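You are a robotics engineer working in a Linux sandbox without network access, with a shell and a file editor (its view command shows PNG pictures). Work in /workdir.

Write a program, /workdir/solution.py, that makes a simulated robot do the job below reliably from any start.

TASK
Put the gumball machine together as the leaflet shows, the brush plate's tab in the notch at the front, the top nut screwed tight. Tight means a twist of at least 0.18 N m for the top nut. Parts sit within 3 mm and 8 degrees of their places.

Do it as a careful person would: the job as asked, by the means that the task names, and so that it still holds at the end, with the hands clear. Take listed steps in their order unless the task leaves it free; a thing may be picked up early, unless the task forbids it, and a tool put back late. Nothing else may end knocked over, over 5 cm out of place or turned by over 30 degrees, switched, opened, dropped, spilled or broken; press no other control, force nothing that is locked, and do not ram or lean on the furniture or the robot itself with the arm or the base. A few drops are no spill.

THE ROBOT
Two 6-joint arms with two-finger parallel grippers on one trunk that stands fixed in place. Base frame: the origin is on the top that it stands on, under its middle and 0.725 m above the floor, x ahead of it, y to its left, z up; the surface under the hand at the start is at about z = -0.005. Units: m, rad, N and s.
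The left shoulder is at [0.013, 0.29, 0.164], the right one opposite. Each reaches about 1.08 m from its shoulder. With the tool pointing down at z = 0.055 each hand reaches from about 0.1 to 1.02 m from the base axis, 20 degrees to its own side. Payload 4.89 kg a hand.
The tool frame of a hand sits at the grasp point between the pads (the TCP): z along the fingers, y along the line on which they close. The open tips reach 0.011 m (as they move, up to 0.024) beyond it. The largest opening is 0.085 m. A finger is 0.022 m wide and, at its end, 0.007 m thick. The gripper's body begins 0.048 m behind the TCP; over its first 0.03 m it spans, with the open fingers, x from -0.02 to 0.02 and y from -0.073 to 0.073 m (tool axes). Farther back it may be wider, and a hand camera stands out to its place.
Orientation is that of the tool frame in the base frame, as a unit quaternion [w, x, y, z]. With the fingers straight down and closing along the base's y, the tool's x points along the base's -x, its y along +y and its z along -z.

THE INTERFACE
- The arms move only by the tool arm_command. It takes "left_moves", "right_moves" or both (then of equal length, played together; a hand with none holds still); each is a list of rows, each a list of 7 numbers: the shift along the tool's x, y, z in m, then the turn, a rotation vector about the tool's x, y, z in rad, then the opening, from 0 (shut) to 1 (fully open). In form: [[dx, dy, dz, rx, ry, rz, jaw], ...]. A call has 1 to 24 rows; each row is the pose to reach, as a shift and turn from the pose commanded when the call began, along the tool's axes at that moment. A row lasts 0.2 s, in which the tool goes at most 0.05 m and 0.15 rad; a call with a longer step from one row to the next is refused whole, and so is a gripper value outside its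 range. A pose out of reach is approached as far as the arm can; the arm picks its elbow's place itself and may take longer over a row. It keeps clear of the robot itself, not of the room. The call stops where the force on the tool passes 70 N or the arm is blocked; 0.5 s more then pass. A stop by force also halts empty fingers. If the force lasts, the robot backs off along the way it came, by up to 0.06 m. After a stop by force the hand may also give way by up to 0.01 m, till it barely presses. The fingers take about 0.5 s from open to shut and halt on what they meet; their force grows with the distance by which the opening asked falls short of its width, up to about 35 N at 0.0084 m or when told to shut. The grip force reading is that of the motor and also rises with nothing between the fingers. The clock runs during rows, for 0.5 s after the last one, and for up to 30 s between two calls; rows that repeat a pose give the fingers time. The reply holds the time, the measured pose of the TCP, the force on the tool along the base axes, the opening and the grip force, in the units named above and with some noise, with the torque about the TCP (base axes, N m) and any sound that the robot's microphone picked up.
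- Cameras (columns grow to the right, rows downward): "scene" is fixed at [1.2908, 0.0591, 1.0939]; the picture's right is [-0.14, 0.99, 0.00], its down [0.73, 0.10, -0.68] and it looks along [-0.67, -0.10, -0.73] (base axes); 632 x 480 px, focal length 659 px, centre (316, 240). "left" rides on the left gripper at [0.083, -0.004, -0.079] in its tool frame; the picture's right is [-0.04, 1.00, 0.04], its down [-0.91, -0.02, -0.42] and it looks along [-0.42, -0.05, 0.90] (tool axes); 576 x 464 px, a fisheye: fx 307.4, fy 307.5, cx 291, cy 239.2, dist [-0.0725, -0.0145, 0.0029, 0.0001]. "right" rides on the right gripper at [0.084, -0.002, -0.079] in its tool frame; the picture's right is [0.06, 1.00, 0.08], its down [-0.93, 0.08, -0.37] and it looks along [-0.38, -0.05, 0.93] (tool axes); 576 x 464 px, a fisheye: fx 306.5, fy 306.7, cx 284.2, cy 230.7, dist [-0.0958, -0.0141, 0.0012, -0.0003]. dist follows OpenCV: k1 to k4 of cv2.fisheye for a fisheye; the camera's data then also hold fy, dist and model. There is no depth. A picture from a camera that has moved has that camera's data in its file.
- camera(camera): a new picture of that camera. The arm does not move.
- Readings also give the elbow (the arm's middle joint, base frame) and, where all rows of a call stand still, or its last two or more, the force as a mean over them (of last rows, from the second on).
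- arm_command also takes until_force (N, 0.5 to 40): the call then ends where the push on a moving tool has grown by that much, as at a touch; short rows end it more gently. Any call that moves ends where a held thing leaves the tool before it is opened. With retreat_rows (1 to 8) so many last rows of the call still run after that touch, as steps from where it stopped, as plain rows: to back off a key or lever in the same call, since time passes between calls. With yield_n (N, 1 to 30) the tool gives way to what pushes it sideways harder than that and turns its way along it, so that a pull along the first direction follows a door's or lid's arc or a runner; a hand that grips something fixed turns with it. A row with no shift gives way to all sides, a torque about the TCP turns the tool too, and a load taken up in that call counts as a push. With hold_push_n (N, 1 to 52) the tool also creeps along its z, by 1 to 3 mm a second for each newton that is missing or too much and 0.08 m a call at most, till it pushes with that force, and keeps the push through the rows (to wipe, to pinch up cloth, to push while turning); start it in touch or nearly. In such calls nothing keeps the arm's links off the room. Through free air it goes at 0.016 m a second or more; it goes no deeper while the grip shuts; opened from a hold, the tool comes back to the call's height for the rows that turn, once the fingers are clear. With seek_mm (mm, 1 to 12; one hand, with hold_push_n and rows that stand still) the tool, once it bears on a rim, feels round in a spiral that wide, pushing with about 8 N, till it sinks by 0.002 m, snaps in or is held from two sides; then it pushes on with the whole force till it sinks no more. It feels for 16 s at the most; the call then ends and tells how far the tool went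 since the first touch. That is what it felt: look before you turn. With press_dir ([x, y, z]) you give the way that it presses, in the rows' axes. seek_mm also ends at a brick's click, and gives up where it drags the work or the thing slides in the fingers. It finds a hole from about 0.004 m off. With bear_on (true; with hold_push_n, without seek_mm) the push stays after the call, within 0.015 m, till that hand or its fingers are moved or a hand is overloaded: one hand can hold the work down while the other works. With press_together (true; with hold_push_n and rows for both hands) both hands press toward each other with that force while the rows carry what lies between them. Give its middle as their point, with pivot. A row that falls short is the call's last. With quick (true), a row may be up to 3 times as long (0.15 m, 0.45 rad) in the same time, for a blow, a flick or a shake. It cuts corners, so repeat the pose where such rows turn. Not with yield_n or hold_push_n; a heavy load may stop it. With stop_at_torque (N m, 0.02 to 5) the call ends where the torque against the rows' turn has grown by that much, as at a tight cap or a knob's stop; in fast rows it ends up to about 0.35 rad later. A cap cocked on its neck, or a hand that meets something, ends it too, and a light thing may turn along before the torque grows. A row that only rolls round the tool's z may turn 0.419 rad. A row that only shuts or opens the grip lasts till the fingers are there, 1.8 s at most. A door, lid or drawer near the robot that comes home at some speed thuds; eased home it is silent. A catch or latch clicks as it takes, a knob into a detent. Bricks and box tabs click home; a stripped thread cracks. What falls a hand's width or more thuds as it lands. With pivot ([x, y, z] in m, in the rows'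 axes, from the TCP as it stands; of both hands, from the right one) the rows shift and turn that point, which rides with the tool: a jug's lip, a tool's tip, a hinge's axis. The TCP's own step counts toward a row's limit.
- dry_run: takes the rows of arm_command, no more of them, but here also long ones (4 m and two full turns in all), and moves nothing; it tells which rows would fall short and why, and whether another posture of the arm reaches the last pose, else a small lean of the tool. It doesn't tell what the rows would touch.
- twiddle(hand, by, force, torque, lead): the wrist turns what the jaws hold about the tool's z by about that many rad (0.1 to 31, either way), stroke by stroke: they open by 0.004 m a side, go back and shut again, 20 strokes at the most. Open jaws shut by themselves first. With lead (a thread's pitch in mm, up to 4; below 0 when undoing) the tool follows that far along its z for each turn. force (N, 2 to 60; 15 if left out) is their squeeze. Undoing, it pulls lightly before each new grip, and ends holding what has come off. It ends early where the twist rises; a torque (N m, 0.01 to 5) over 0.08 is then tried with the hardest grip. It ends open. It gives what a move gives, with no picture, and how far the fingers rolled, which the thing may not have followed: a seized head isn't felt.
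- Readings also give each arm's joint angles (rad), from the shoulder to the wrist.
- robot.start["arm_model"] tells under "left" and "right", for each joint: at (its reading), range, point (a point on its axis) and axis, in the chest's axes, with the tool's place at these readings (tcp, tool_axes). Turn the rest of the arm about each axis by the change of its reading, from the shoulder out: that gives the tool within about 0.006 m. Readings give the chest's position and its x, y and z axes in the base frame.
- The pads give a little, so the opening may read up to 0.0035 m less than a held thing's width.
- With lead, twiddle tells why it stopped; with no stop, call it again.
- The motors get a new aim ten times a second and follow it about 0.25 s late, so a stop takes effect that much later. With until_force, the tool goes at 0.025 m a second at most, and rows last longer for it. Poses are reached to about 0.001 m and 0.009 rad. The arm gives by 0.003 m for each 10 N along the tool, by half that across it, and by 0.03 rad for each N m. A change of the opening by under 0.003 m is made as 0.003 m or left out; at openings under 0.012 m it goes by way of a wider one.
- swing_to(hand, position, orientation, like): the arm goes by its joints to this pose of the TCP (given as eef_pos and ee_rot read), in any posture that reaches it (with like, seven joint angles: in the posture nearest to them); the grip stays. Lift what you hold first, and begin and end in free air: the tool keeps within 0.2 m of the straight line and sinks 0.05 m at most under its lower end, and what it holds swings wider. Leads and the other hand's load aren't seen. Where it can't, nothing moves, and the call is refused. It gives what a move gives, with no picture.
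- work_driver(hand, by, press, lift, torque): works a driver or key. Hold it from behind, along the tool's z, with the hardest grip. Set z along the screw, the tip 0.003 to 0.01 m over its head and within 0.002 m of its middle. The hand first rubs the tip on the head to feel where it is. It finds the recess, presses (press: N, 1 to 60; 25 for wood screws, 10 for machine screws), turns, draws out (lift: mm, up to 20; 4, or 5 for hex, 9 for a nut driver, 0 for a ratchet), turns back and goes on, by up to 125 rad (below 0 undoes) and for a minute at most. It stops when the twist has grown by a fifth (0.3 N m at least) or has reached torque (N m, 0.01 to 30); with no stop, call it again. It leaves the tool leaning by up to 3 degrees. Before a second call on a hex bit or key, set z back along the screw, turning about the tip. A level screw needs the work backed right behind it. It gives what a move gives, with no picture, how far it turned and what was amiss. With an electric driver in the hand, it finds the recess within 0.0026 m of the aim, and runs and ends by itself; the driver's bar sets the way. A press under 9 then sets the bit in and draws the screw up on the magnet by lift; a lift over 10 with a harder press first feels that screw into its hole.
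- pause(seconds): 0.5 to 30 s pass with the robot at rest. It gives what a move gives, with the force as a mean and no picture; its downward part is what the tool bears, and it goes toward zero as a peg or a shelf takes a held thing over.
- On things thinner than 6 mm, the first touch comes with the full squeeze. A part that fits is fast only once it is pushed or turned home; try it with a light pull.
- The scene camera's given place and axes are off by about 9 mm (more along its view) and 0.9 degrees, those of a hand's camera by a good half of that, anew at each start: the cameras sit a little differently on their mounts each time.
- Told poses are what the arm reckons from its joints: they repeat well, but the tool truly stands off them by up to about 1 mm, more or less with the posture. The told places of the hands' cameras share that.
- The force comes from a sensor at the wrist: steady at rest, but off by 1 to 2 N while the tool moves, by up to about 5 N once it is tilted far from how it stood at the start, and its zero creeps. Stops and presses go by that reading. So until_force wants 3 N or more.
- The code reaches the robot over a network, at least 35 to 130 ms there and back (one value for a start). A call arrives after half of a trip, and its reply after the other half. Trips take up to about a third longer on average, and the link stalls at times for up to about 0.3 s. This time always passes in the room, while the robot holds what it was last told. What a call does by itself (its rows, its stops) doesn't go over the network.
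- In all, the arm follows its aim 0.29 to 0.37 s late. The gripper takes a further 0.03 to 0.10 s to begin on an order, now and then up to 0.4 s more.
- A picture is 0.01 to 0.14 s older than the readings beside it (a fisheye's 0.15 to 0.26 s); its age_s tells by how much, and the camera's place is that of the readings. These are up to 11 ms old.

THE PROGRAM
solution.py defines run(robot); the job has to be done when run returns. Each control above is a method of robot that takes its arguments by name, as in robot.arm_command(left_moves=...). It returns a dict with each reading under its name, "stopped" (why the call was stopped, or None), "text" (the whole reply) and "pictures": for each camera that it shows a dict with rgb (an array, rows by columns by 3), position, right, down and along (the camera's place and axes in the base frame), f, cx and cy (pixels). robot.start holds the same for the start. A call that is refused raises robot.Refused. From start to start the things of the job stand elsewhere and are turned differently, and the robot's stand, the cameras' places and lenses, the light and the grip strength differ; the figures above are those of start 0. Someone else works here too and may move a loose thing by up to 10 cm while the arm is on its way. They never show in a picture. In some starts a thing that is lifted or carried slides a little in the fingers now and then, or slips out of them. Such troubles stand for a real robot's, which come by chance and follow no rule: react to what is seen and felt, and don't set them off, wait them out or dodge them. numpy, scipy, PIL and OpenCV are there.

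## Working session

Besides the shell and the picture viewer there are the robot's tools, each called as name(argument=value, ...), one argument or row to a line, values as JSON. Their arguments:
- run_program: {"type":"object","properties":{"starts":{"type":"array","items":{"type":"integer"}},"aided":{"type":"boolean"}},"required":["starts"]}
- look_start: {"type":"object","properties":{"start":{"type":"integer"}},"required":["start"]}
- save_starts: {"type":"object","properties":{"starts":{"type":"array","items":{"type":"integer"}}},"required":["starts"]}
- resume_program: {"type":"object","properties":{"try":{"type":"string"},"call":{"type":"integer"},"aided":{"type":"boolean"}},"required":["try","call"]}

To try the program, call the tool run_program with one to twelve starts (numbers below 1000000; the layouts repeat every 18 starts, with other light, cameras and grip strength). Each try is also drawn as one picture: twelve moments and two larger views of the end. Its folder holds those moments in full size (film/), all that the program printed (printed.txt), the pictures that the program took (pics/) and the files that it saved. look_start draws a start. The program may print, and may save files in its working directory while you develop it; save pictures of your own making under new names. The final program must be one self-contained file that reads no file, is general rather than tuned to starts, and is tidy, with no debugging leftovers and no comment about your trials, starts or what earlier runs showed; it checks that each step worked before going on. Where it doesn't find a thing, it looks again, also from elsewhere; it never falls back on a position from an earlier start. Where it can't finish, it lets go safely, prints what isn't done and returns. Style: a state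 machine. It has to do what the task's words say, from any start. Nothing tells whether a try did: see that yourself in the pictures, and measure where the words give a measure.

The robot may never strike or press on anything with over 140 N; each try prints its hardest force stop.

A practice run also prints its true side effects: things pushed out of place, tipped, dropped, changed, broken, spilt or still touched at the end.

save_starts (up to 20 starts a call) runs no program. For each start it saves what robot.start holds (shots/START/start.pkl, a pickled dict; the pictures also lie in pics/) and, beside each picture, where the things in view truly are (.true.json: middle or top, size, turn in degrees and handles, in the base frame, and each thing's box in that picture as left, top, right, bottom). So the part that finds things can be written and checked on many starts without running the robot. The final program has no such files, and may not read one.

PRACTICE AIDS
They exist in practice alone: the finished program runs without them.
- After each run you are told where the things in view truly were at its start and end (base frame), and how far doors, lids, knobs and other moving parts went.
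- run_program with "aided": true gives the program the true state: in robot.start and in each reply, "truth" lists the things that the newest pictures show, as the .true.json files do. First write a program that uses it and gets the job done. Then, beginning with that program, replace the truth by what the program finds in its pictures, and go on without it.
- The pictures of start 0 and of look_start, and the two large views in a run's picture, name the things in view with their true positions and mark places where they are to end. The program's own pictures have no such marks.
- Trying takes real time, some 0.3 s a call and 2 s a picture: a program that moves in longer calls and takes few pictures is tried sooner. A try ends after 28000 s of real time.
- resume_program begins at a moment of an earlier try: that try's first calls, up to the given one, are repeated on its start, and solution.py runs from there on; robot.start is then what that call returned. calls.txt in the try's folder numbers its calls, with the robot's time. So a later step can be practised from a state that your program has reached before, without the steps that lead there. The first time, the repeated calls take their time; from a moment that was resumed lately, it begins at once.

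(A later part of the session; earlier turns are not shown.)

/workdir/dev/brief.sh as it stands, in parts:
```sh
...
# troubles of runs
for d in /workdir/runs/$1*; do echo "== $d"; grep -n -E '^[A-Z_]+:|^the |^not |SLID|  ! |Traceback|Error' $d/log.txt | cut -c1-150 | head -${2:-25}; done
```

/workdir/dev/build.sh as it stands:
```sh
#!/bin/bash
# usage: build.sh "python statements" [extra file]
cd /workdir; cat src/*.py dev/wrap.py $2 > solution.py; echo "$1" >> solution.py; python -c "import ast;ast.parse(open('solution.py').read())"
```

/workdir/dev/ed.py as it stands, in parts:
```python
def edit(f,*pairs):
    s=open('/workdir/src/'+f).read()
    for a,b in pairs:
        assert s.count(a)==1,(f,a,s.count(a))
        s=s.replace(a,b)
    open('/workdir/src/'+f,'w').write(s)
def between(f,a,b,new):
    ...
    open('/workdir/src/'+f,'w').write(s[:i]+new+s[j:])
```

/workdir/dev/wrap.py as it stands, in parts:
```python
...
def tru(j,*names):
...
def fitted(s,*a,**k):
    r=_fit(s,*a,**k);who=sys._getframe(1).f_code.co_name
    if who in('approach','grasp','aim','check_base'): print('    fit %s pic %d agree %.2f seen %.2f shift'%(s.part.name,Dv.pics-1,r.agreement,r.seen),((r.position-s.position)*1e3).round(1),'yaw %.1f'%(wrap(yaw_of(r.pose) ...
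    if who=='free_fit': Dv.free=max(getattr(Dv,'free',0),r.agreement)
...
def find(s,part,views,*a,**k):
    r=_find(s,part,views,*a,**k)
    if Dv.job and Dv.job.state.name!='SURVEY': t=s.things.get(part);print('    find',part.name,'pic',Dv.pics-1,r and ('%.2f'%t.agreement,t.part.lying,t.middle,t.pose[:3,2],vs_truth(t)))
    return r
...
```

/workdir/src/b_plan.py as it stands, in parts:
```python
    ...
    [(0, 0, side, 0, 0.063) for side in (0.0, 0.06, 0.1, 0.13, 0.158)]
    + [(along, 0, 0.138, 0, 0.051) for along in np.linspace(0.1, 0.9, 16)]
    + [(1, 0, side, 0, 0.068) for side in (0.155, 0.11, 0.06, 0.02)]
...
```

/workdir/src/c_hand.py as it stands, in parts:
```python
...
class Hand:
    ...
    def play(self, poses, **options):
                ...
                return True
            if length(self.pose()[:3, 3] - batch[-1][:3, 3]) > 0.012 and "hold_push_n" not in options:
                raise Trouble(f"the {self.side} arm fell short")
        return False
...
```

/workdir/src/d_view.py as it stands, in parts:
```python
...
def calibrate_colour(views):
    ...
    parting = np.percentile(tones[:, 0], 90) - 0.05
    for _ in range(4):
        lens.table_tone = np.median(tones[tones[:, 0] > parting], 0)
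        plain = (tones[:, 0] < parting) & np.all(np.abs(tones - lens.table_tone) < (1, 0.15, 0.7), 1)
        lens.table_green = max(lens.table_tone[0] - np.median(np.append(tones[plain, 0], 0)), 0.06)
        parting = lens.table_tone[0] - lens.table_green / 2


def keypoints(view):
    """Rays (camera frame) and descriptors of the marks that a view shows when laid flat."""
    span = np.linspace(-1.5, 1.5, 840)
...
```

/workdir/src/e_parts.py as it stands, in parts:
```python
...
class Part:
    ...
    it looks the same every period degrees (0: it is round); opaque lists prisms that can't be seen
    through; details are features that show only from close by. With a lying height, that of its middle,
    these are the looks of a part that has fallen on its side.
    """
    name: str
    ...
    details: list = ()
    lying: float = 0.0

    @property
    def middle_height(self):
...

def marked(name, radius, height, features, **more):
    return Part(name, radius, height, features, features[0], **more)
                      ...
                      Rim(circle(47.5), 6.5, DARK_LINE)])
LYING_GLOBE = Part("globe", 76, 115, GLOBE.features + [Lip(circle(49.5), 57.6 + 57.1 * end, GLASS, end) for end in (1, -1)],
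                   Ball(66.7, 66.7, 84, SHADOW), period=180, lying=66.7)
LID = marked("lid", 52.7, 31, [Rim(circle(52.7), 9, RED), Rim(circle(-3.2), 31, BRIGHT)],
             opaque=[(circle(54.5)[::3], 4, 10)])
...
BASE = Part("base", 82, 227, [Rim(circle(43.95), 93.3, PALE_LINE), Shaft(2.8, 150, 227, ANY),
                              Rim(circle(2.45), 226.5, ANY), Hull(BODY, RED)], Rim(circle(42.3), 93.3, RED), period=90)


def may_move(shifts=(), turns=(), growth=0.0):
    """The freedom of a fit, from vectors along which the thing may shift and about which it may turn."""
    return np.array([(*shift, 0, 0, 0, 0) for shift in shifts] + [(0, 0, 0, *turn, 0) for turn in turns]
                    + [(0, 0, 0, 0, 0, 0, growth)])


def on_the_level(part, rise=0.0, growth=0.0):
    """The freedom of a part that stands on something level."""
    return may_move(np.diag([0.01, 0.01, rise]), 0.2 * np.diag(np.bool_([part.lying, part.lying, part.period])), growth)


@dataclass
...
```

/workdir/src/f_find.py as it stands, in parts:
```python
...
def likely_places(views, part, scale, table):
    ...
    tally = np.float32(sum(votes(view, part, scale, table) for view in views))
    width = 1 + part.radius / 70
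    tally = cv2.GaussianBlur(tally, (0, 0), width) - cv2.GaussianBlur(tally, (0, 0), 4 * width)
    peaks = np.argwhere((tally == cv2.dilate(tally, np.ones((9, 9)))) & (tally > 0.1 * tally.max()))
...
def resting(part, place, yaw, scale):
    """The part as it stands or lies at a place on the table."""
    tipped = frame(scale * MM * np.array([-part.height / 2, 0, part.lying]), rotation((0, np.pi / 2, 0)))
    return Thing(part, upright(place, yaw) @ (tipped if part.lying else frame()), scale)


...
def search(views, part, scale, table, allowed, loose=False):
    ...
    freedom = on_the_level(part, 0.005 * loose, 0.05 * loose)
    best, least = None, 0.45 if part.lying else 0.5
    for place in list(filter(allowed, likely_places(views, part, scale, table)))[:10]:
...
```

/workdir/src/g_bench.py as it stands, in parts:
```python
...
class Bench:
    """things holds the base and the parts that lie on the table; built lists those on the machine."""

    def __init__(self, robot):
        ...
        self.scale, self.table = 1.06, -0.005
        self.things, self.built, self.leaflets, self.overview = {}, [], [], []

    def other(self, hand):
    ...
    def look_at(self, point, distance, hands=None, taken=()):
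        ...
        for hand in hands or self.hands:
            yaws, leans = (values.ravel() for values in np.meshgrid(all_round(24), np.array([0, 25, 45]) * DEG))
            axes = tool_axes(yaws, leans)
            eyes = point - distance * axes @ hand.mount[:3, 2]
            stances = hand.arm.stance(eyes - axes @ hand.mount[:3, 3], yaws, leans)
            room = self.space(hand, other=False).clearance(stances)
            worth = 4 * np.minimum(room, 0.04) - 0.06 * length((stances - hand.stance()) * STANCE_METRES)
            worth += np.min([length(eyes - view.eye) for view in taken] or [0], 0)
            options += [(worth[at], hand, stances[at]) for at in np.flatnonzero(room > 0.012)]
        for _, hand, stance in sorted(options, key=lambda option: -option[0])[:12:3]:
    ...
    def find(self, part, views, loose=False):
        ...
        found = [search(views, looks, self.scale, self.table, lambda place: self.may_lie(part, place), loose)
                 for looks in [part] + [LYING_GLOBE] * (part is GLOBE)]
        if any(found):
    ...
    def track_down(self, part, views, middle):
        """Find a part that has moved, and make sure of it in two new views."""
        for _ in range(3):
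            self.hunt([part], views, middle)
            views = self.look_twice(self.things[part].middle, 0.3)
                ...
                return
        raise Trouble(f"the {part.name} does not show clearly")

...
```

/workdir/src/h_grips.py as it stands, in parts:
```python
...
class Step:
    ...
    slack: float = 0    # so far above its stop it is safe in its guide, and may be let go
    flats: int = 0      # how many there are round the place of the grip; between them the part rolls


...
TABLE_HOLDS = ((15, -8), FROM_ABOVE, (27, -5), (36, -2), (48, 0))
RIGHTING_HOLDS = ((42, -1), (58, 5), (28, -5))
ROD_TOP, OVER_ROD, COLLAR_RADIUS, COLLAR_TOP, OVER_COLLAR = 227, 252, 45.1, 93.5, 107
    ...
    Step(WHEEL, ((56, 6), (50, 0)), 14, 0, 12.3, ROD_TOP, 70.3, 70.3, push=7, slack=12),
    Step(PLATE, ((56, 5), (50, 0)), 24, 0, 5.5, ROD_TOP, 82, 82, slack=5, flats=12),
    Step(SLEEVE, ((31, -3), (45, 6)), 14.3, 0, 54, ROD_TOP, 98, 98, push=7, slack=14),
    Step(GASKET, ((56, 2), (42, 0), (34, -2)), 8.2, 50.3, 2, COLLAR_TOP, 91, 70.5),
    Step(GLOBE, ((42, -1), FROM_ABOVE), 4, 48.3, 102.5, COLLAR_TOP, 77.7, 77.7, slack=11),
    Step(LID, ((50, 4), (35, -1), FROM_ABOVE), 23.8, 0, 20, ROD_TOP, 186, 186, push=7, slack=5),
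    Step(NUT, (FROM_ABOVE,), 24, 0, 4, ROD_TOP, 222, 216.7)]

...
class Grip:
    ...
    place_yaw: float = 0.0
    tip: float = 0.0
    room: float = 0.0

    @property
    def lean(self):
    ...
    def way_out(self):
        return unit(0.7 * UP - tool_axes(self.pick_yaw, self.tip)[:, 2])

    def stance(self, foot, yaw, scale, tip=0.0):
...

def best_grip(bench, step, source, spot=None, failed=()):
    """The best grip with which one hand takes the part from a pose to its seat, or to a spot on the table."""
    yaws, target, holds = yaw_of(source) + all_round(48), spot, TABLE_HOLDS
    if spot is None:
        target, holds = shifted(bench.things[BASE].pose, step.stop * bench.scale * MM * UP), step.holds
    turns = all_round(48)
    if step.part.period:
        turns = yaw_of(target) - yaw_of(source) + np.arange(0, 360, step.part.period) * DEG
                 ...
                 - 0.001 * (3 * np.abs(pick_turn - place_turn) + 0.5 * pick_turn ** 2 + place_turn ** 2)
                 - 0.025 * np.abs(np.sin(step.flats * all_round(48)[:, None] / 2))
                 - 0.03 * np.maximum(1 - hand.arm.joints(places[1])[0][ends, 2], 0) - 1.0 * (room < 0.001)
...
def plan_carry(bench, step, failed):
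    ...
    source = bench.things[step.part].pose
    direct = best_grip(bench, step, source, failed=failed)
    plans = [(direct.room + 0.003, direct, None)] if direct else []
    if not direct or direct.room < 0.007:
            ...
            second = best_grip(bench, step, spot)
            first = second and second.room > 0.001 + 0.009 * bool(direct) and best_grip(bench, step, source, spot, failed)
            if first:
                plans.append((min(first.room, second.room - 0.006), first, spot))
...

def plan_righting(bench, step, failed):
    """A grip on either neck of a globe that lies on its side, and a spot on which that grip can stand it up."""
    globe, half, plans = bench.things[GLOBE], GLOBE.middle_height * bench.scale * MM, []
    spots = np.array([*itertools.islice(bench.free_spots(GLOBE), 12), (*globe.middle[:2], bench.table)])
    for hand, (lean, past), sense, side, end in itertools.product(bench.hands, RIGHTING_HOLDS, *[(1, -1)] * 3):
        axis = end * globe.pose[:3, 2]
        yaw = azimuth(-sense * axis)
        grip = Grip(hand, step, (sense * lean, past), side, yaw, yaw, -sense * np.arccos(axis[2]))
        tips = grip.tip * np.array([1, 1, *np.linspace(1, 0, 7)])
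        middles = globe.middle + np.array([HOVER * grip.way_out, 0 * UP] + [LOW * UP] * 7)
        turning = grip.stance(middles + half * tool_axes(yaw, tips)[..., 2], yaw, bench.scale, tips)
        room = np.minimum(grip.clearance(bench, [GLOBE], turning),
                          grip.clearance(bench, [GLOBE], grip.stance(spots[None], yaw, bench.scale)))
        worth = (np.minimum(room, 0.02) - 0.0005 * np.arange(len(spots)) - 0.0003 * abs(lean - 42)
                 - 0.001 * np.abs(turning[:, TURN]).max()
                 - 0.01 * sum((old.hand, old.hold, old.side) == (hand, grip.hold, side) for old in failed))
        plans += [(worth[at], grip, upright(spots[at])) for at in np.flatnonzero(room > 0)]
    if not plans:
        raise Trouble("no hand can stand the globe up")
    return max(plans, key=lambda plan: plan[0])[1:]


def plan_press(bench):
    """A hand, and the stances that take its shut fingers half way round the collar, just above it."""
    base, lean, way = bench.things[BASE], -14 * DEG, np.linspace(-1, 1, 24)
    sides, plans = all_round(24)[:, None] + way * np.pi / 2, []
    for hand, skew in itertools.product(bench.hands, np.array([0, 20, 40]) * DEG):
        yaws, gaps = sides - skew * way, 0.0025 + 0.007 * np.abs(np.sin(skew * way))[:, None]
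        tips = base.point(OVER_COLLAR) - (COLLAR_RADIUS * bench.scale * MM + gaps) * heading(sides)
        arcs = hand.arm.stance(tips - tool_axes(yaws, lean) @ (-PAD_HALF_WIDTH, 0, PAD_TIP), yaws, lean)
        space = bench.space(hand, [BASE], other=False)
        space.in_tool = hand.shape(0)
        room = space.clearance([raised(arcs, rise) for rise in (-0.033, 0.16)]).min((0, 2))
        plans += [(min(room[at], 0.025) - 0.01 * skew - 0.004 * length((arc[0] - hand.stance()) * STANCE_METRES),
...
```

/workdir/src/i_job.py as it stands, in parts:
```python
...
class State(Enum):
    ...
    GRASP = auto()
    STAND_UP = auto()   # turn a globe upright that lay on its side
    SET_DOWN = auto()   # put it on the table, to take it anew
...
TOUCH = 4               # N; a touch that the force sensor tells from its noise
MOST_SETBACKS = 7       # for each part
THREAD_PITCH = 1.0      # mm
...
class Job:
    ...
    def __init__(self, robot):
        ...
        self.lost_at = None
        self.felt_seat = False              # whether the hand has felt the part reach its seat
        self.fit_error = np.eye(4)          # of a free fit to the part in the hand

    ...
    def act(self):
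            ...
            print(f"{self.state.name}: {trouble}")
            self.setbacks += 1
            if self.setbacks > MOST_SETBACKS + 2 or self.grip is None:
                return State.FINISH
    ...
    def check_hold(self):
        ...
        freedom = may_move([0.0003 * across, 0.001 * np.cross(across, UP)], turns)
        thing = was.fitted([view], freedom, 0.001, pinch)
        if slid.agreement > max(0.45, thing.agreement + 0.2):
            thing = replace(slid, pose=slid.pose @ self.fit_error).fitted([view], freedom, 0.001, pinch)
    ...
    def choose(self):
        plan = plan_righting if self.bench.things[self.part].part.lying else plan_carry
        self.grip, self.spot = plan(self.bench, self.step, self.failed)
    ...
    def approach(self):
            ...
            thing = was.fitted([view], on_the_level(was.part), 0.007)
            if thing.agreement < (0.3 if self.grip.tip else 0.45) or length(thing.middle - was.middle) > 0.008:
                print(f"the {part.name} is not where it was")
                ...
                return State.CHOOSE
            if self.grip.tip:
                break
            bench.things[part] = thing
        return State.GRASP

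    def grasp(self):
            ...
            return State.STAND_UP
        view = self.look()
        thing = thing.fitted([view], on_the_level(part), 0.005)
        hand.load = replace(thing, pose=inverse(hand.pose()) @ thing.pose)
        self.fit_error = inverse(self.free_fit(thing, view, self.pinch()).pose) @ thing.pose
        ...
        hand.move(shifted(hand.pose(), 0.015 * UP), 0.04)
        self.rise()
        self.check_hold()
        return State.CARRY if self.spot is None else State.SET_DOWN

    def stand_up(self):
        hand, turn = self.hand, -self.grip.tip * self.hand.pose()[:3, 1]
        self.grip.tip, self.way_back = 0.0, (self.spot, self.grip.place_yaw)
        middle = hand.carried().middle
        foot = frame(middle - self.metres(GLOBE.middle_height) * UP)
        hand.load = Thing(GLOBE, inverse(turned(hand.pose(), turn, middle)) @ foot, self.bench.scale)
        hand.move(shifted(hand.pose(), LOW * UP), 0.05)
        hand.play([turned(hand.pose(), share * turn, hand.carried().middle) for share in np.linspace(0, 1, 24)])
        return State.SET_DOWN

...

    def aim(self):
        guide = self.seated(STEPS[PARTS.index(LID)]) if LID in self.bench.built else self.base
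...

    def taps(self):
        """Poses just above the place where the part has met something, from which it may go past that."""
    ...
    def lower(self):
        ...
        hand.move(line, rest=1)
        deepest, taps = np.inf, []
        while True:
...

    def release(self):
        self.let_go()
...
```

```bash
cd /workdir; cat > /tmp/e.py <<'E'
exec(open('/workdir/dev/ed.py').read())
edit('b_plan.py',("(along, 0, 0.138, 0, 0.051)","(along, 0, 0.138, 0, 0.043 + 0.05 * (along - 0.5) ** 2)"))
edit('c_hand.py',('''            if length(self.pose()[:3, 3] - batch[-1][:3, 3]) > 0.012 and "hold_push_n" not in options:
''','''            give = 0.012 + 0.0005 * options.get("until_force", 0)
            if length(self.pose()[:3, 3] - batch[-1][:3, 3]) > give and "hold_push_n" not in options:
'''))
edit('e_parts.py',
('''    through; details are features that show only from close by. With a lying height, that of its middle,
    these are the looks of a part that has fallen on its side.
''','''    through; details are features that show only from close by. A part that has fallen over has looks
    of its own: its axis then leans by tip degrees, and its middle is at the height lying.
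'''),
('''    lying: float = 0.0

''','''    tip: float = 0.0
    lying: float = 0.0

'''),
('''def marked(name''','''def drum(radius, bottom, top, shade, step):
    return Hull(np.concatenate([at_height(circle(radius), height) for height in (bottom, top)]), shade, step)


def marked(name'''),
('''LYING_GLOBE = Part("globe", 76, 115, GLOBE.features + [Lip(circle(49.5), 57.6 + 57.1 * end, GLASS, end) for end in (1, -1)],
                   Ball(66.7, 66.7, 84, SHADOW), period=180, lying=66.7)
''',''),
('''Rim(circle(42.3), 93.3, RED), period=90)
''','''Rim(circle(42.3), 93.3, RED), period=90)

LYING_GLOBE = Part("globe", 76, 115,
                   GLOBE.features + [Lip(circle(49.5), 57.6 + 57.1 * end, GLASS, end) for end in (1, -1)],
                   Ball(66.7, 66.7, 84, SHADOW), period=180, tip=90, lying=66.7)
LYING_SLEEVE = Part("rod sleeve", 43, 80, [drum(7.15, 3.4, 80, YELLOW, 4), drum(14.3, 0, 3.4, YELLOW, 2)],
                    Ball(7.15, 10.8, 14, YELLOW), period=360, tip=95.3, lying=10.8)
LYING_NUT = Part("top nut", 17, 23.6, [drum(11.5, 11.6, 23.6, ANY, 2), drum(6.5, 0, 11.6, ANY, 2)],
                 Ball(10, 12, 20, NOT_GREEN), period=360, tip=90, lying=12)
UPTURNED_NUT = Part("top nut", 12, 23.6, [Rim(circle(11.3), 11.6, ANY), Rim(circle(6.5), 0, ANY),
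                                          Rim(circle(-2.7), 0, BRIGHT)],
                    Rim(circle(11.3), 12, NOT_GREEN), tip=180, lying=11.8)
FALLEN = {GLOBE: [LYING_GLOBE], SLEEVE: [LYING_SLEEVE], NUT: [LYING_NUT, UPTURNED_NUT]}
'''),
('''    """The freedom of a part that stands on something level."""
    return may_move(np.diag([0.01, 0.01, rise]), 0.2 * np.diag(np.bool_([part.lying, part.lying, part.period])), growth)
''','''    """The freedom of a part that rests on something level."""
    rocks = part is LYING_GLOBE
    return may_move(np.diag([0.01, 0.01, rise]), 0.2 * np.diag([rocks, rocks, bool(part.period)]), growth)
'''))
edit('f_find.py',
('''    width = 1 + part.radius / 70
''','''    width = 1 + part.radius / 70 + (max(part.height / 2 - part.mark.radius, 0) / 5 if part.tip % 180 else 0)
'''),
('''    tipped = frame(scale * MM * np.array([-part.height / 2, 0, part.lying]), rotation((0, np.pi / 2, 0)))
    return Thing(part, upright(place, yaw) @ (tipped if part.lying else frame()), scale)
''','''    axes = rotation((0, part.tip * DEG, 0))
    foot = scale * MM * (part.middle_height * UP - part.height / 2 * axes[:, 2])
    return Thing(part, upright(place, yaw) @ frame(foot, axes), scale)
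'''),
("0.45 if part.lying else 0.5","0.45 if part is LYING_GLOBE else 0.5"))
edit('g_bench.py',
('''            yaws, leans = (values.ravel() for values in np.meshgrid(all_round(24), np.array([0, 25, 45]) * DEG))
            axes = tool_axes(yaws, leans)
            eyes = point - distance * axes @ hand.mount[:3, 2]
''','''            yaws, leans, farther = map(np.ravel, np.meshgrid(all_round(24), np.array([0, 25, 45]) * DEG, (0, 0.09)))
            axes = tool_axes(yaws, leans)
            eyes = point - (distance + farther[:, None]) * (axes @ hand.mount[:3, 2])
'''),
('''            worth += np.min([length(eyes - view.eye) for view in taken] or [0], 0)
''','''            worth += np.min([length(eyes - view.eye) for view in taken] or [0], 0) - 3.5 * farther
'''),
("for looks in [part] + [LYING_GLOBE] * (part is GLOBE)]","for looks in [part] + (FALLEN.get(part, []) if part in self.handled else [])]"),
('''        self.things, self.built, self.leaflets, self.overview = {}, [], [], []
''','''        self.things, self.handled, self.built, self.leaflets, self.overview = {}, set(), [], [], []
'''),
('''    """things holds the base and the parts that lie on the table; built lists those on the machine."""
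''','''    """things holds the base and the parts on the table; built lists those on the machine.

    Parts that were handled may have fallen over.
    """
'''))
between('g_bench.py','        for _ in range(3):\n            self.hunt','        raise Trouble(f"the {part.name} does not show clearly")','''        for _ in range(4):
            self.hunt([part], views, middle)
            place = self.things[part].middle
            closer = self.look_twice(place, 0.2 + 1.5 * part.radius * MM)
            found = self.find(part, closer)
            if found and length(self.things[part].middle - place) < 0.025:
                return
            views = closer if found else views + closer
''')
edit('h_grips.py',
("    flats: int = 0      # how many there are round the place of the grip; between them the part rolls\n",
 "    depth: float = 0    # how far the pads may pass its axis (of a ring, its wall) when it lies on its side\n"),
("RIGHTING_HOLDS = ((42, -1), (58, 5), (28, -5))","RIGHTING_LEANS = (45, -45, 52, -38, 58, -32)"),
("slack=5, flats=12)","slack=5)"),("push=7, slack=14)","push=7, slack=14, depth=6.5)"),("slack=11)","slack=11, depth=15.5)"),
("222, 216.7)","222, 216.7, depth=10.5)"),
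('''        return unit(0.7 * UP - tool_axes(self.pick_yaw, self.tip)[:, 2])
''','''        return unit(0.7 * UP - tool_axes(self.pick_yaw, self.tip)[:, 2]) if self.step.aside else UP
'''),
('''def best_grip(''','''def awkwardness(part, yaws):
    """What speaks against a grip from these sides of a part.

    Between its hub's twelve flats the brush plate rolls in the fingers, and they hide it where it points at the hand.
    """
    return (part is PLATE) * (np.abs(np.sin(6 * yaws)) + 0.9 * (np.cos(yaws) > 0.7))


def best_grip('''),
("0.025 * np.abs(np.sin(step.flats * all_round(48)[:, None] / 2))","0.025 * awkwardness(step.part, all_round(48)[:, None])"),
('''    yaws, target, holds = yaw_of(source) + all_round(48), spot, TABLE_HOLDS
    if spot is None:
        target, holds = shifted(bench.things[BASE].pose, step.stop * bench.scale * MM * UP), step.holds
    turns = all_round(48)
''','''    target = shifted(bench.things[BASE].pose, step.stop * bench.scale * MM * UP) if spot is None else spot
    holds = step.holds if spot is None or bench.on_machine(source[:3, 3]) else TABLE_HOLDS
    yaws, turns = yaw_of(source) + all_round(48), all_round(48)
'''),
("    direct = best_grip(bench, step, source, failed=failed)\n","    direct = None if bench.on_machine(source[:3, 3]) else best_grip(bench, step, source, failed=failed)\n"),
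('''            first = second and second.room > 0.001 + 0.009 * bool(direct) and best_grip(bench, step, source, spot, failed)
''','''            better = second and second.room > (0.01 if direct else 0.001)
            first = better and best_grip(bench, step, source, spot, failed)
'''))
between('h_grips.py','def plan_righting','def plan_press','''def plan_righting(bench, step, failed):
    """A grip on a part that has fallen over, and a spot on which that grip can stand it up.

    Either neck of the globe may come up. A nut that stands on its head is turned onto any side first.
    """
    thing, half, plans = bench.things[step.part], step.part.middle_height * bench.scale * MM, []
    tops = {LYING_GLOBE: np.outer((1, -1), thing.pose[:3, 2]),
            UPTURNED_NUT: heading(all_round(12))}.get(thing.part, [thing.pose[:3, 2]])
    spots = np.array([*itertools.islice(bench.free_spots(step.part), 12), (*thing.middle[:2], bench.table)])
    for hand, lean, side in itertools.product(bench.hands, RIGHTING_LEANS, (1, -1) if step.aside else (0,)):
        grip = Grip(hand, step, (lean, step.depth - 2 * PAD_HALF_WIDTH / MM * np.cos(lean * DEG)), side)
        places = grip.stance(spots[:, None], all_round(24), bench.scale)
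        place_room = grip.clearance(bench, [step.part], [places, raised(places, HOVER)])
        for top in tops:
            yaw, tip = azimuth(-np.sign(lean) * top), -np.sign(lean) * np.arccos(top[2])
            grip = replace(grip, pick_yaw=yaw, tip=tip)
            ways = np.array([0 * UP, LOW * UP, HOVER * grip.way_out])
            picks = grip.stance(thing.middle - half * top + ways, yaw, bench.scale, tip)
            room = np.minimum(grip.clearance(bench, [step.part], picks), place_room)
            worth = (np.minimum(room, 0.025) + 4 * np.minimum(room, 0.005) + 0.2 * np.minimum(place_room, 0.04)
                     - 0.0005 * np.arange(len(spots))[:, None] - 0.001 * RIGHTING_LEANS.index(lean)
                     - 0.001 * (abs(picks[0, TURN]) + 4 * np.abs(places[..., TURN] - picks[0, TURN])) - 1.0 * (room < 0)
                     - 0.005 * sum((old.hand, old.hold, old.side) == (hand, grip.hold, side) for old in failed))
            spot, turn = np.unravel_index(np.argmax(worth), worth.shape)
            if room[spot, turn] > 0 and -48 < lean + tip / DEG < 60:
                plans.append((worth[spot, turn], replace(grip, place_yaw=all_round(24)[turn], room=room[spot, turn]),
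                              upright(spots[spot])))
    if not plans:
        raise Trouble(f"no hand can stand the {step.part.name} up")
    return max(plans, key=lambda plan: plan[0])[1:]


''')
edit('i_job.py',
("# turn a globe upright that lay on its side","# turn a part upright that had fallen over"),
("MOST_SETBACKS = 7 ","MOST_SETBACKS = 10"),
('''            self.setbacks += 1
            if self.setbacks > MOST_SETBACKS + 2''','''            self.setbacks += 3 if self.state is State.SEEK else 1
            if self.setbacks > MOST_SETBACKS + 2'''),
("self.bench.things[self.part].part.lying else","self.bench.things[self.part].part.tip else"),
('''        self.felt_seat = False
        return State.APPROACH''','''        self.bench.handled.add(self.part)
        self.felt_seat = False
        return State.APPROACH'''),
('''(0.3 if self.grip.tip else 0.45)''','''(0.3 if was.part is LYING_GLOBE else 0.45)'''),
('''            if self.grip.tip:
                break
            bench.things[part] = thing
''','''            if was.part is LYING_GLOBE:
                break
            bench.things[part] = thing
            if bench.space(hand, [part]).clearance(self.over_part(0.035)) < 0.003:
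                break
'''),
('''        self.rise()
        self.check_hold()
        return State.CARRY''','''        self.rise()
        taken = hand.carried()
        self.check_hold()
        if length(hand.carried().middle - taken.middle) > 0.005:
            raise Trouble(f"the {part.name} has slid in the fingers")
        return State.CARRY'''),
("self.metres(GLOBE.middle_height) * UP)\n        hand.load = Thing(GLOBE,","self.metres(self.part.middle_height) * UP)\n        hand.load = Thing(self.part,"),
('''        hand.move(shifted(hand.pose(), LOW * UP), 0.05)
        hand.play([turned(hand.pose(), share * turn, hand.carried().middle) for share in np.linspace(0, 1, 24)])
''','''        hand.move(shifted(hand.pose(), (LOW + self.bench.table - foot[2, 3]) * UP), 0.05)
        poses = [turned(hand.pose(), share * turn, hand.carried().middle) for share in np.linspace(0, 1, 24)]
        if self.bench.space(hand).clearance([*map(hand.arm.stance_of, poses)]).min() > 0.003:
            hand.play(poses)
'''),
('''        thing = was.fitted([view], freedom, 0.001, pinch)
''','''        thing, rolled = (guess.fitted([view], freedom, 0.001, pinch) for guess in (was, self.best_turned(was, view)))
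        if rolled.agreement > thing.agreement + 0.08:
            thing = rolled
'''))
between('i_job.py','    def aim(self):','    def taps(self)','''    def guide(self):
        """What shows best where the machine stands."""
        return self.seated(STEPS[PARTS.index(LID)]) if LID in self.bench.built else self.base

    def follow_machine(self, views):
        """Take the machine's place from these views; whether they allow that it is there."""
        guide = self.guide()
        seen = guide.fitted(views, on_the_level(guide.part, 0.001), 0.006)
        if seen.agreement < 0.4:
            return not seen.seen
        self.base.pose = seen.pose @ inverse(guide.pose) @ self.base.pose
        self.base.pose[2, 3] = self.bench.table
        return True

    def aim(self):
        view = self.check_hold()
        self.rise()
        if not self.follow_machine(self.look_past(view, self.guide())):
            raise Trouble("the machine is not where it was")
        self.hand.move(self.holding_at(OVER_ROD), rest=1)
        self.check_hold()
        return State.LOWER

''')
between('i_job.py','        deepest, taps = np.inf, []','    def release(self)','''        deepest, last_touch, taps = np.inf, np.inf, []
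        for _ in range(70):
            stroke = self.metres(np.clip(self.height() - step.stop + 6, 6, 45))
            touched = hand.feel((line - hand.pose())[:3, 3] * (1, 1, 0) - stroke * UP, step.push)
            height = self.height()
            if height < step.seat - 4.5:
                raise Trouble(f"the {self.part.name} met nothing at its seat")
            if not touched:
                continue
            if height < step.stop + 2.3:
                self.felt_seat = height < last_touch - 2.5
                return State.SCREW if self.part is NUT else State.RELEASE
            if height < deepest - 2:
                deepest, taps = height, self.taps()
            if len(taps) <= 10 and height < step.stop + step.slack:
                return State.RELEASE
            if not taps:
                break
            line, last_touch = taps.pop(0), height
            hand.move(line, rest=1)
        raise Trouble(f"the {self.part.name} does not go down to its seat")

''')
edit('i_job.py',('''        view = self.look()
        if not self.sits(self.find_on_machine([view] + self.look_past(view, self.seated(self.step)))):
''','''        views = [self.look()]
        views += self.look_past(views[0], self.seated(self.step))
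        self.follow_machine([view.without(self.seated(self.step).solids()) for view in views])
        if not self.sits(self.find_on_machine(views)):
'''))
edit('../dev/wrap.py',("('approach','grasp','aim','check_base')","('approach','grasp','follow_machine','check_base')"),("t.part.lying,t.middle","t.part.tip,t.middle"))
E
python /tmp/e.py && sed -n 30,80p dev/t_holds.py; cat dev/t_insp.py
```

```text
    Thing.fitted=_fit
    own=[a for w,a in fits if w=='check_hold']
    return ok,own[0],max(a for w,a in fits if w=='free_fit'),len(own)>1
def err(j,l0):
    T=j.hand.pose();a,b=j.hand.carried(),replace(l0,pose=T@l0.pose);d=(a.position-b.position)*1e3
    return '%.1f,%.0f,%.0f°'%(length(d[:2]),d[2],tilt_of(inverse(b.pose)@a.pose)/DEG)
if A:
  rng=np.random.default_rng(0)
  for s in sequences(A[0]):
    if not s['pics'] or s['ref'] is None or s['state'] is None: continue
    j=state(s['run'],s['state']);Dv.job=j
    if len(A)>2 and A[2] not in j.part.name: continue
    l0=pic(s['run'],s['pics'][0])['held'];p=pic(s['run'],s['ref']);j.bench.link.readings=p['readings'];j.hand.load=l0
    j.fit_error=inverse(j.free_fit(j.hand.carried(),p['view'],j.pinch()).pose)@j.hand.carried().pose
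    out=[];load=l0
    for n,i in enumerate(s['pics'][:5]):
        p=pic(s['run'],i)
        if A[1]=='slide' and n:
            j.bench.link.readings=p['readings'];j.hand.load=l0;T=j.hand.pose();dz,tw=rng.uniform(2,12),rng.choice([0,rng.uniform(-10,10)])
            load=replace(l0,pose=inverse(T)@shifted(turned(T@l0.pose,tw*DEG*T[:3,1],j.pinch()),dz*MM*UP));out.append('(%.0f %.0f°)'%(dz,tw))
        ok,kept,free,took=check(j,p,load);load=j.hand.load
        out.append('%d:%.2f/%.2f%s%s %s |'%(i,kept,free,'*'*took,'' if ok else ' BAD',err(j,l0)))
        if not n: l0=load
    print(s['run'][1:],j.part.name[-6:],j.grip.hold[0],*out,flush=True)
exec(open('/workdir/dev/pics.py').read())
for d in sorted(glob.glob('/workdir/runs/'+sys.argv[1])):
    run=os.path.basename(d);txt=open(d+'/printed.txt').read()
    for m in re.finditer(r'fit (base|lid) pic (\d+) agree \S+ seen (\S+)',txt):
        i=int(m[2]);p=pic(run,i)
        if p['state']!='AIM' or not p['built']: continue
        q=pic(run,i-1);V=[x['view'].without(held(x).solids()) for x in(p,q)]
        part=p['built'][-1];step=STEPS[PARTS.index(part)];b=p['things'][BASE]
        if part is not LID: b=b.fitted(V,on_the_level(BASE,0.003),0.006)
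        s=Thing(part,shifted(b.pose,step.seat*p['scale']*MM*UP),p['scale']);t=s
        for reach in(0.003,0): t=t.fitted(V,may_move(0.005*np.eye(3),np.diag([.1,.1,.1*bool(part.period)])),reach)
        e=inverse(s.pose)@t.pose
        print(run,'%-12s'%part.name,'agree %.2f seen %.2f'%(t.agreement,t.seen),(e[:3,3]*1e3).round(1),'tilt %.1f yaw %.1f'%(tilt_of(e)/DEG,yaw_of(e)/DEG),'base dz %.1f'%((b.position[2]-p['table'])*1e3),'baseline %.0f'%(length(V[0].eye-V[1].eye)*1e3))
```

```bash
cd /workdir; cat > /tmp/a.py <<'E'
exec(open('/workdir/dev/pics.py').read())
Thing.fitted=_fit
rng=np.random.default_rng(0)
for d in sorted(glob.glob('runs/041_*')):
    run=os.path.basename(d);txt=open(d+'/log.txt').read()
    for m in re.finditer(r'\[call (\d+) [^\n]*\] 1 (AIM|LOWER)\n    (hold|SLID) pic (\d+)',txt):
        if run.endswith('79') and int(m[4])>75: continue
        j=state(run,int(m[1]));p=pic(run,int(m[4]));j.bench.link.readings=p['readings'];j.look=lambda:p['view'];out=[]
        for sp in (0,6,-6,12):
            j.hand.load=replace(p['held'],pose=p['held'].pose@upright((0,0,0),sp*DEG))
            try: _ch(j);e=inverse(p['held'].pose)@j.hand.load.pose;out.append('%5.1f (%.1f) %.2f'%(yaw_of(e)/DEG,tilt_of(e)/DEG,j.hand.load.agreement))
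            except Trouble: out.append('BAD')
        print(run,m[4],'rel %4.0f'%(wrap(yaw_of(held(p).pose)-p['grip']['place_yaw'])/DEG),' | '.join(out))
E
python /tmp/a.py
```

```text
041_start58 53 rel  128  -0.5 (0.0) 0.57 |  -0.5 (0.0) 0.57 |  -0.5 (0.0) 0.57 |  -0.5 (0.0) 0.57
041_start58 57 rel  128   0.4 (0.0) 0.58 |   0.4 (0.0) 0.58 |   0.4 (0.0) 0.58 |   0.4 (0.0) 0.58
041_start79 68 rel  150   5.6 (0.0) 0.76 |   5.6 (0.0) 0.76 |   5.6 (0.0) 0.76 |   5.6 (0.0) 0.76
041_start79 72 rel  150   6.0 (0.0) 0.73 |   6.0 (0.0) 0.73 |   6.0 (0.0) 0.73 |   6.0 (0.0) 0.73
041_start80 29 rel   90  -0.1 (0.0) 0.69 |  -0.1 (0.0) 0.69 |  -0.1 (0.0) 0.69 |  -0.1 (0.0) 0.69
041_start80 33 rel   90   0.0 (0.0) 0.71 |   0.0 (0.0) 0.71 |   0.0 (0.0) 0.71 |   0.0 (0.0) 0.71
041_start81 29 rel   30   0.0 (0.0) 0.63 |   0.0 (0.0) 0.63 |  -6.4 (0.0) 0.57 |   0.0 (0.0) 0.63
041_start81 33 rel   30  -0.0 (0.0) 0.62 |   5.5 (0.0) 0.54 |  -6.1 (0.0) 0.57 |  -0.0 (0.0) 0.62
041_start82 47 rel -120  -0.4 (0.0) 0.74 |  -0.4 (0.0) 0.74 |  -0.4 (0.0) 0.74 |  -0.4 (0.0) 0.74
041_start82 51 rel -120   0.0 (0.0) 0.74 |   0.0 (0.0) 0.74 |   0.0 (0.0) 0.74 |   0.0 (0.0) 0.74
041_start84 29 rel  180   0.7 (0.0) 0.57 |   0.7 (0.0) 0.57 |  -5.6 (0.0) 0.49 |   0.7 (0.0) 0.57
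041_start84 33 rel  179   0.1 (0.0) 0.51 |   6.3 (0.0) 0.47 |  -5.2 (0.0) 0.48 |  12.1 (0.0) 0.47
041_start85 29 rel  120  -0.2 (0.0) 0.68 |  -0.2 (0.0) 0.68 |  -0.2 (0.0) 0.68 |  -0.2 (0.0) 0.68
041_start85 33 rel  120   0.1 (0.0) 0.66 |   0.1 (0.0) 0.66 |   0.1 (0.0) 0.66 |   0.1 (0.0) 0.66
041_start86 29 rel   90  -0.0 (0.0) 0.55 |  -0.0 (0.0) 0.55 |  -0.0 (0.0) 0.55 |  -0.0 (0.0) 0.55
041_start86 33 rel   90   0.5 (0.0) 0.58 |   0.5 (0.0) 0.58 |   0.5 (0.0) 0.58 |   0.5 (0.0) 0.58
041_start87 34 rel   60  -0.2 (0.0) 0.58 |  -0.2 (0.0) 0.58 |  -0.2 (0.0) 0.58 |  -0.2 (0.0) 0.58
041_start87 38 rel   60   0.0 (0.0) 0.57 |   0.0 (0.0) 0.57 |   0.0 (0.0) 0.57 |   0.0 (0.0) 0.57
041_start88 29 rel   -0   1.8 (5.2) 0.61 |   1.8 (5.2) 0.61 |   1.8 (5.2) 0.61 |   1.8 (5.2) 0.61
041_start88 33 rel   -0  -0.0 (0.0) 0.64 |   6.3 (0.0) 0.60 |  -5.1 (0.0) 0.58 |  10.9 (0.0) 0.59
041_start89 34 rel  -30   0.1 (0.0) 0.75 |   6.1 (0.0) 0.73 |  -5.7 (0.0) 0.68 |  12.0 (0.0) 0.70
041_start89 38 rel  -31   0.1 (0.0) 0.82 |   6.1 (0.0) 0.75 |  -5.6 (0.0) 0.69 |  12.4 (0.0) 0.77
```

```bash
cd /workdir; cat > /tmp/b.py <<'E'
exec(open('/workdir/dev/pics.py').read())
ims=[]
for run,part,sets in (('041_start58',SLEEVE,[(74,),(78,),(80,),(86,88),(89,90),(96,),(100,101),(103,)]),('041_start82',NUT,[(112,),(113,114),(127,128),(129,),(130,),(104,105),(106,)])):
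  for I in sets:
    P=[pic(run,i) for i in I];V=[p['view'] for p in P];p=P[0];out=[];best=None
    for looks in [part]+FALLEN[part]:
        t0=time.time();t=search(V,looks,p['scale'],p['table'],lambda x:0.07<length((x-p['things'][BASE].position)[:2])<.48)
        out.append('%3.0f: '%looks.tip+('%.2f %s %.0f'%(merit(t,nearest_views(V,t)),(t.middle[:2]*1e3).round(0),azimuth(t.pose[:3,2])/DEG) if t else '-')+' (%.1fs)'%(time.time()-t0))
        if t and (best is None or t.agreement>best.agreement): best=t
    print(run,I,*out)
    if best: ims.append(overlay(nearest_views(V,best)[0],best,None,250))
mont(ims,5,scale=1)
E
rm -f /tmp/v.png; python /tmp/b.py
```

```text
041_start58 (74,)   0: - (0.0s)  95: 0.72 [502. -98.] 79 (0.2s)
041_start58 (78,)   0: - (0.1s)  95: 0.64 [502. -97.] 77 (0.1s)
041_start58 (80,)   0: - (0.1s)  95: 0.76 [502. -98.] 79 (0.4s)
041_start58 (86, 88)   0: - (0.2s)  95: 0.85 [502. -98.] 78 (1.0s)
041_start58 (89, 90)   0: - (0.2s)  95: 0.77 [502. -97.] 78 (0.7s)
041_start58 (96,)   0: - (0.1s)  95: 0.78 [502. -98.] 79 (0.4s)
041_start58 (100, 101)   0: - (0.1s)  95: 0.71 [502. -97.] 79 (1.1s)
041_start58 (103,)   0: - (0.1s)  95: 0.82 [503. -97.] 78 (0.6s)
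041_start82 (112,)   0: 0.68 [529. -10.] 0 (0.1s)  90: 0.58 [517. -13.] 14 (0.8s) 180: 0.64 [523. -13.] 0 (0.1s)
041_start82 (113, 114)   0: - (0.2s)  90: - (1.8s) 180: 0.64 [523. -13.] 0 (0.2s)
041_start82 (127, 128)   0: 0.59 [518. -15.] 0 (0.1s)  90: - (1.6s) 180: 0.76 [523. -13.] 0 (0.1s)
041_start82 (129,)   0: 0.62 [517. -11.] 0 (0.1s)  90: - (0.9s) 180: 0.53 [522. -13.] 0 (0.1s)
041_start82 (130,)   0: 0.52 [514. -10.] 0 (0.1s)  90: 0.51 [ 379. -215.] 96 (0.8s) 180: 0.50 [524. -14.] 0 (0.1s)
041_start82 (104, 105)   0: 0.80 [467.  36.] 0 (0.1s)  90: - (1.8s) 180: - (0.2s)
041_start82 (106,)   0: 1.00 [468.  36.] 0 (0.1s)  90: - (1.1s) 180: - (0.1s)
```

View /tmp/v.png

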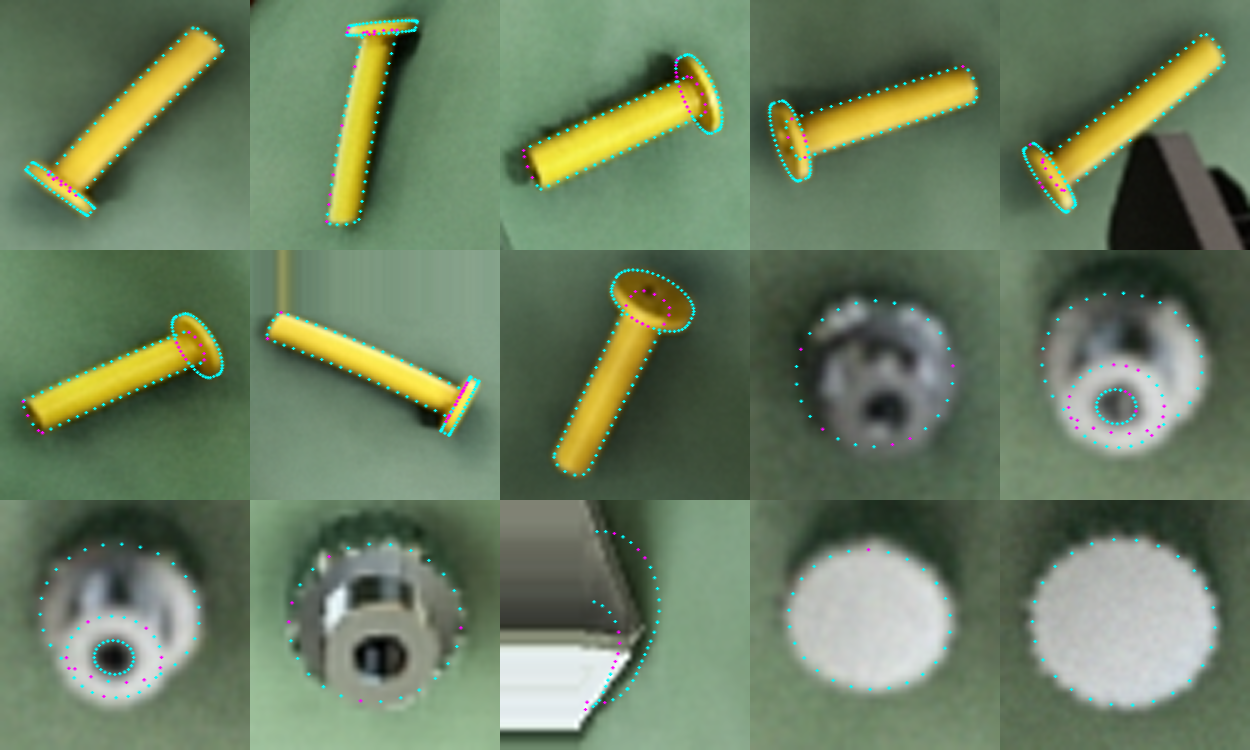

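```bash
cd /workdir; cat > /tmp/b.py <<'E'
exec(open('/workdir/dev/pics.py').read())
P=[pic('041_start82',i) for i in (127,128,129,130,131)];V=[p['view'] for p in P];p=P[0]
def T(f): return resting(replace(UPTURNED_NUT,features=f),np.array([.5228,-.0132,p['table']]),0,p['scale'])
t=T([Rim(circle(-2.8),0,BRIGHT)]).fitted(V,on_the_level(NUT,.003),.002);print(t.position,t.agreement,p['table']+23.6e-3*p['scale'])
for r in np.arange(2.4,3.4,.15): print('hole %.2f %.2f'%(r,replace(T([Rim(circle(-r),0,BRIGHT)]),pose=t.pose).fitted(V,on_the_level(NUT),0).promise(V[2:],0.0001)),end='; ')
print()
for r in np.arange(6.6,8.4,.2): print('stem %.1f %.2f'%(r,replace(T([Rim(circle(r),0,ANY)]),pose=t.pose).fitted(V,on_the_level(NUT),0).agreement),end='; ')
print()
for h in np.arange(9.5,14,.5): print(h,*['%.2f'%replace(T([Rim(circle(r),h,ANY)]),pose=t.pose).judged(V).agreement for r in (10.6,11,11.4,11.8)])
t=replace(T([Rim(circle(-2.8),0,BRIGHT),Rim(circle(7.5),0,ANY),Rim(circle(11.3),11.6,ANY),Rim(circle(11.3),23.6,ANY)]),pose=t.pose)
mont([overlay(v,t,None,300) for v in V[1:]],4,scale=1)
E
rm -f /tmp/v.png; python /tmp/b.py; grep -h "fit top nut" runs/041*/log.txt runs/03[5-9]*/printed.txt | awk '{printf "%s/%s ",$7,$9}'
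```

```text
[ 0.5222 -0.0126  0.0261] 0.8248161483810436 0.025216390995235403
hole 2.40 17.12; hole 2.55 17.66; hole 2.70 18.55; hole 2.85 18.94; hole 3.00 18.97; hole 3.15 18.97; hole 3.30 18.97; 
stem 6.6 0.62; stem 6.8 0.69; stem 7.0 0.77; stem 7.2 0.82; stem 7.4 0.86; stem 7.6 0.80; stem 7.8 0.76; stem 8.0 0.70; stem 8.2 0.62; stem 8.4 0.46; 
9.5 0.38 0.55 0.50 0.49
10.0 0.39 0.55 0.47 0.46
10.5 0.40 0.49 0.43 0.51
11.0 0.38 0.46 0.47 0.53
11.5 0.37 0.41 0.43 0.53
12.0 0.35 0.45 0.43 0.48
12.5 0.34 0.43 0.44 0.46
13.0 0.36 0.41 0.44 0.42
13.5 0.36 0.38 0.41 0.36
0.85/1.00 0.69/1.00 0.57/0.81 1.00/1.00 0.63/1.00 0.70/0.77 0.20/1.00 1.00/1.00 0.96/1.00 0.84/0.73 0.66/1.00 0.50/1.00 0.31/0.81 0.85/1.00 0.35/1.00 0.73/1.00 0.40/1.00 0.52/1.00 0.27/1.00 0.00/1.00 0.76/1.00 0.44/1.00 1.00/1.00 0.92/1.00 0.81/0.81 0.96/1.00 0.77/1.00 0.61/0.85 0.80/1.00 0.70/1.00 0.60/0.77 0.92/1.00 0.92/1.00 0.86/0.81 0.88/1.00 0.72/1.00 0.76/0.81 0.81/1.00 0.73/1.00 0.85/0.85 0.92/1.00 0.82/1.00 0.77/0.85 0.64/1.00 0.68/1.00 0.63/0.73 0.73/1.00 0.63/1.00 0.74/0.81 0.96/1.00 0.85/1.00 0.86/0.85 0.73/1.00 1.00/1.00 0.91/1.00 0.57/0.81 0.77/1.00 1.00/1.00 1.00/1.00 0.77/0.85 0.92/1.00 0.85/1.00 0.71/0.77 0.96/1.00 0.88/1.00 0.90/0.77 0.72/1.00 0.73/1.00 0.84/0.81 0.85/1.00 0.67/1.00 0.85/0.81 0.68/1.00 0.38/1.00 0.68/1.00 0.50/1.00 0.41/0.77 0.85/1.00 0.96/1.00 0.91/0.85 
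```

View /tmp/v.png

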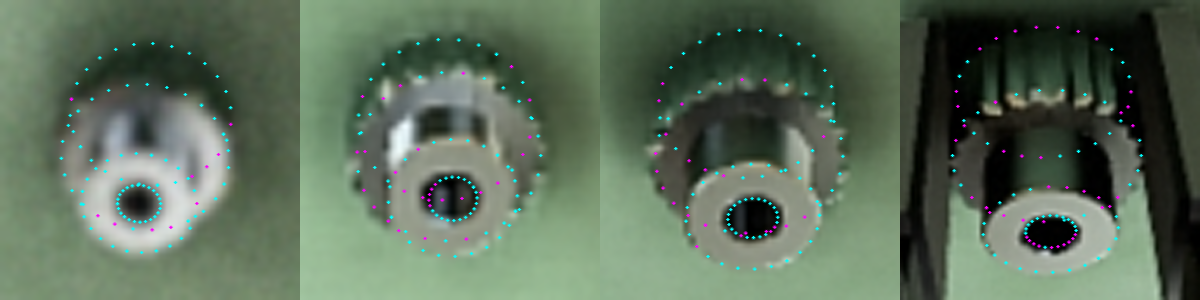

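```bash
cd /workdir; cat > /tmp/e.py <<'E'
exec(open('/workdir/dev/ed.py').read())
between('e_parts.py','LYING_NUT = ','FALLEN = ','''LYING_NUT = Part("top nut", 17, 23.6, [drum(11.5, 11, 23.6, ANY, 2), drum(7.4, 0, 11, ANY, 2)],
                 Ball(10, 12, 20, NOT_GREEN), period=360, tip=90, lying=12)
UPTURNED_NUT = Part("top nut", 12, 23.6, [Rim(circle(7.4), 0, ANY), Rim(circle(-3), 0, BRIGHT)],
                    Rim(circle(11.3), 12.6, NOT_GREEN), tip=180, lying=11.8)
''')
edit('i_job.py',("thing.agreement + 0.08","thing.agreement + 0.05"))
edit('h_grips.py',("""    Between its hub's twelve flats the brush plate rolls in the fingers, and they hide it where it points at the hand.
""","""    Between its hub's twelve flats the brush plate rolls in the fingers; in line with them, they hide its straight edges.
""".replace("in the fingers; in line with them, they hide its straight edges","in the fingers; in line with the hand, its sides are hidden")),
("0.9 * (np.cos(yaws) > 0.7)","0.9 * (np.abs(np.cos(yaws) + 0.1) > 0.85)"))
E
python /tmp/e.py
cat > dev/p_fall.py <<'E'
def until(j,*S):
    while j.state.name not in S+('DONE','FINISH'): j.state=j.act()
    return j.state.name in S
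def probe(j):
    j.state=j.act();rng=np.random.default_rng(int(j.bench.scale*1e6));b=j.bench
    for part,n in FALLS:
        b.built=list(PARTS[:PARTS.index(part)]);j.state=State.CHOOSE;j.setbacks=0;j.failed=[]
        for k in range(n+1):
            if not until(j,'CARRY'): break
            h=j.hand
            if k==n:
                j.state=State.RECOVER;until(j,'SEEK','CHOOSE');break
            h.move(shifted(h.pose(),rng.uniform(0.01,0.08)*UP));P=h.pose();lean=h.stance()[LEAN]
            h.move(turned(P,((-25 if lean>0.1 else rng.uniform(35,52))*DEG-lean)*P[:3,1],h.carried().middle))
            j.lost_at=np.append(h.carried().middle[:2],b.table);h.load=None;h.grip(MAX_OPENING);h.move(P);j.rise()
            print('TIPPED',part.name);tru(j,part.name);j.state=State.SEEK;j.setbacks=4;j.failed=[]
E
dev/build.sh "FALLS=[(SLEEVE,2),(NUT,4)]" dev/p_fall.py
```

```text
(no output)
```

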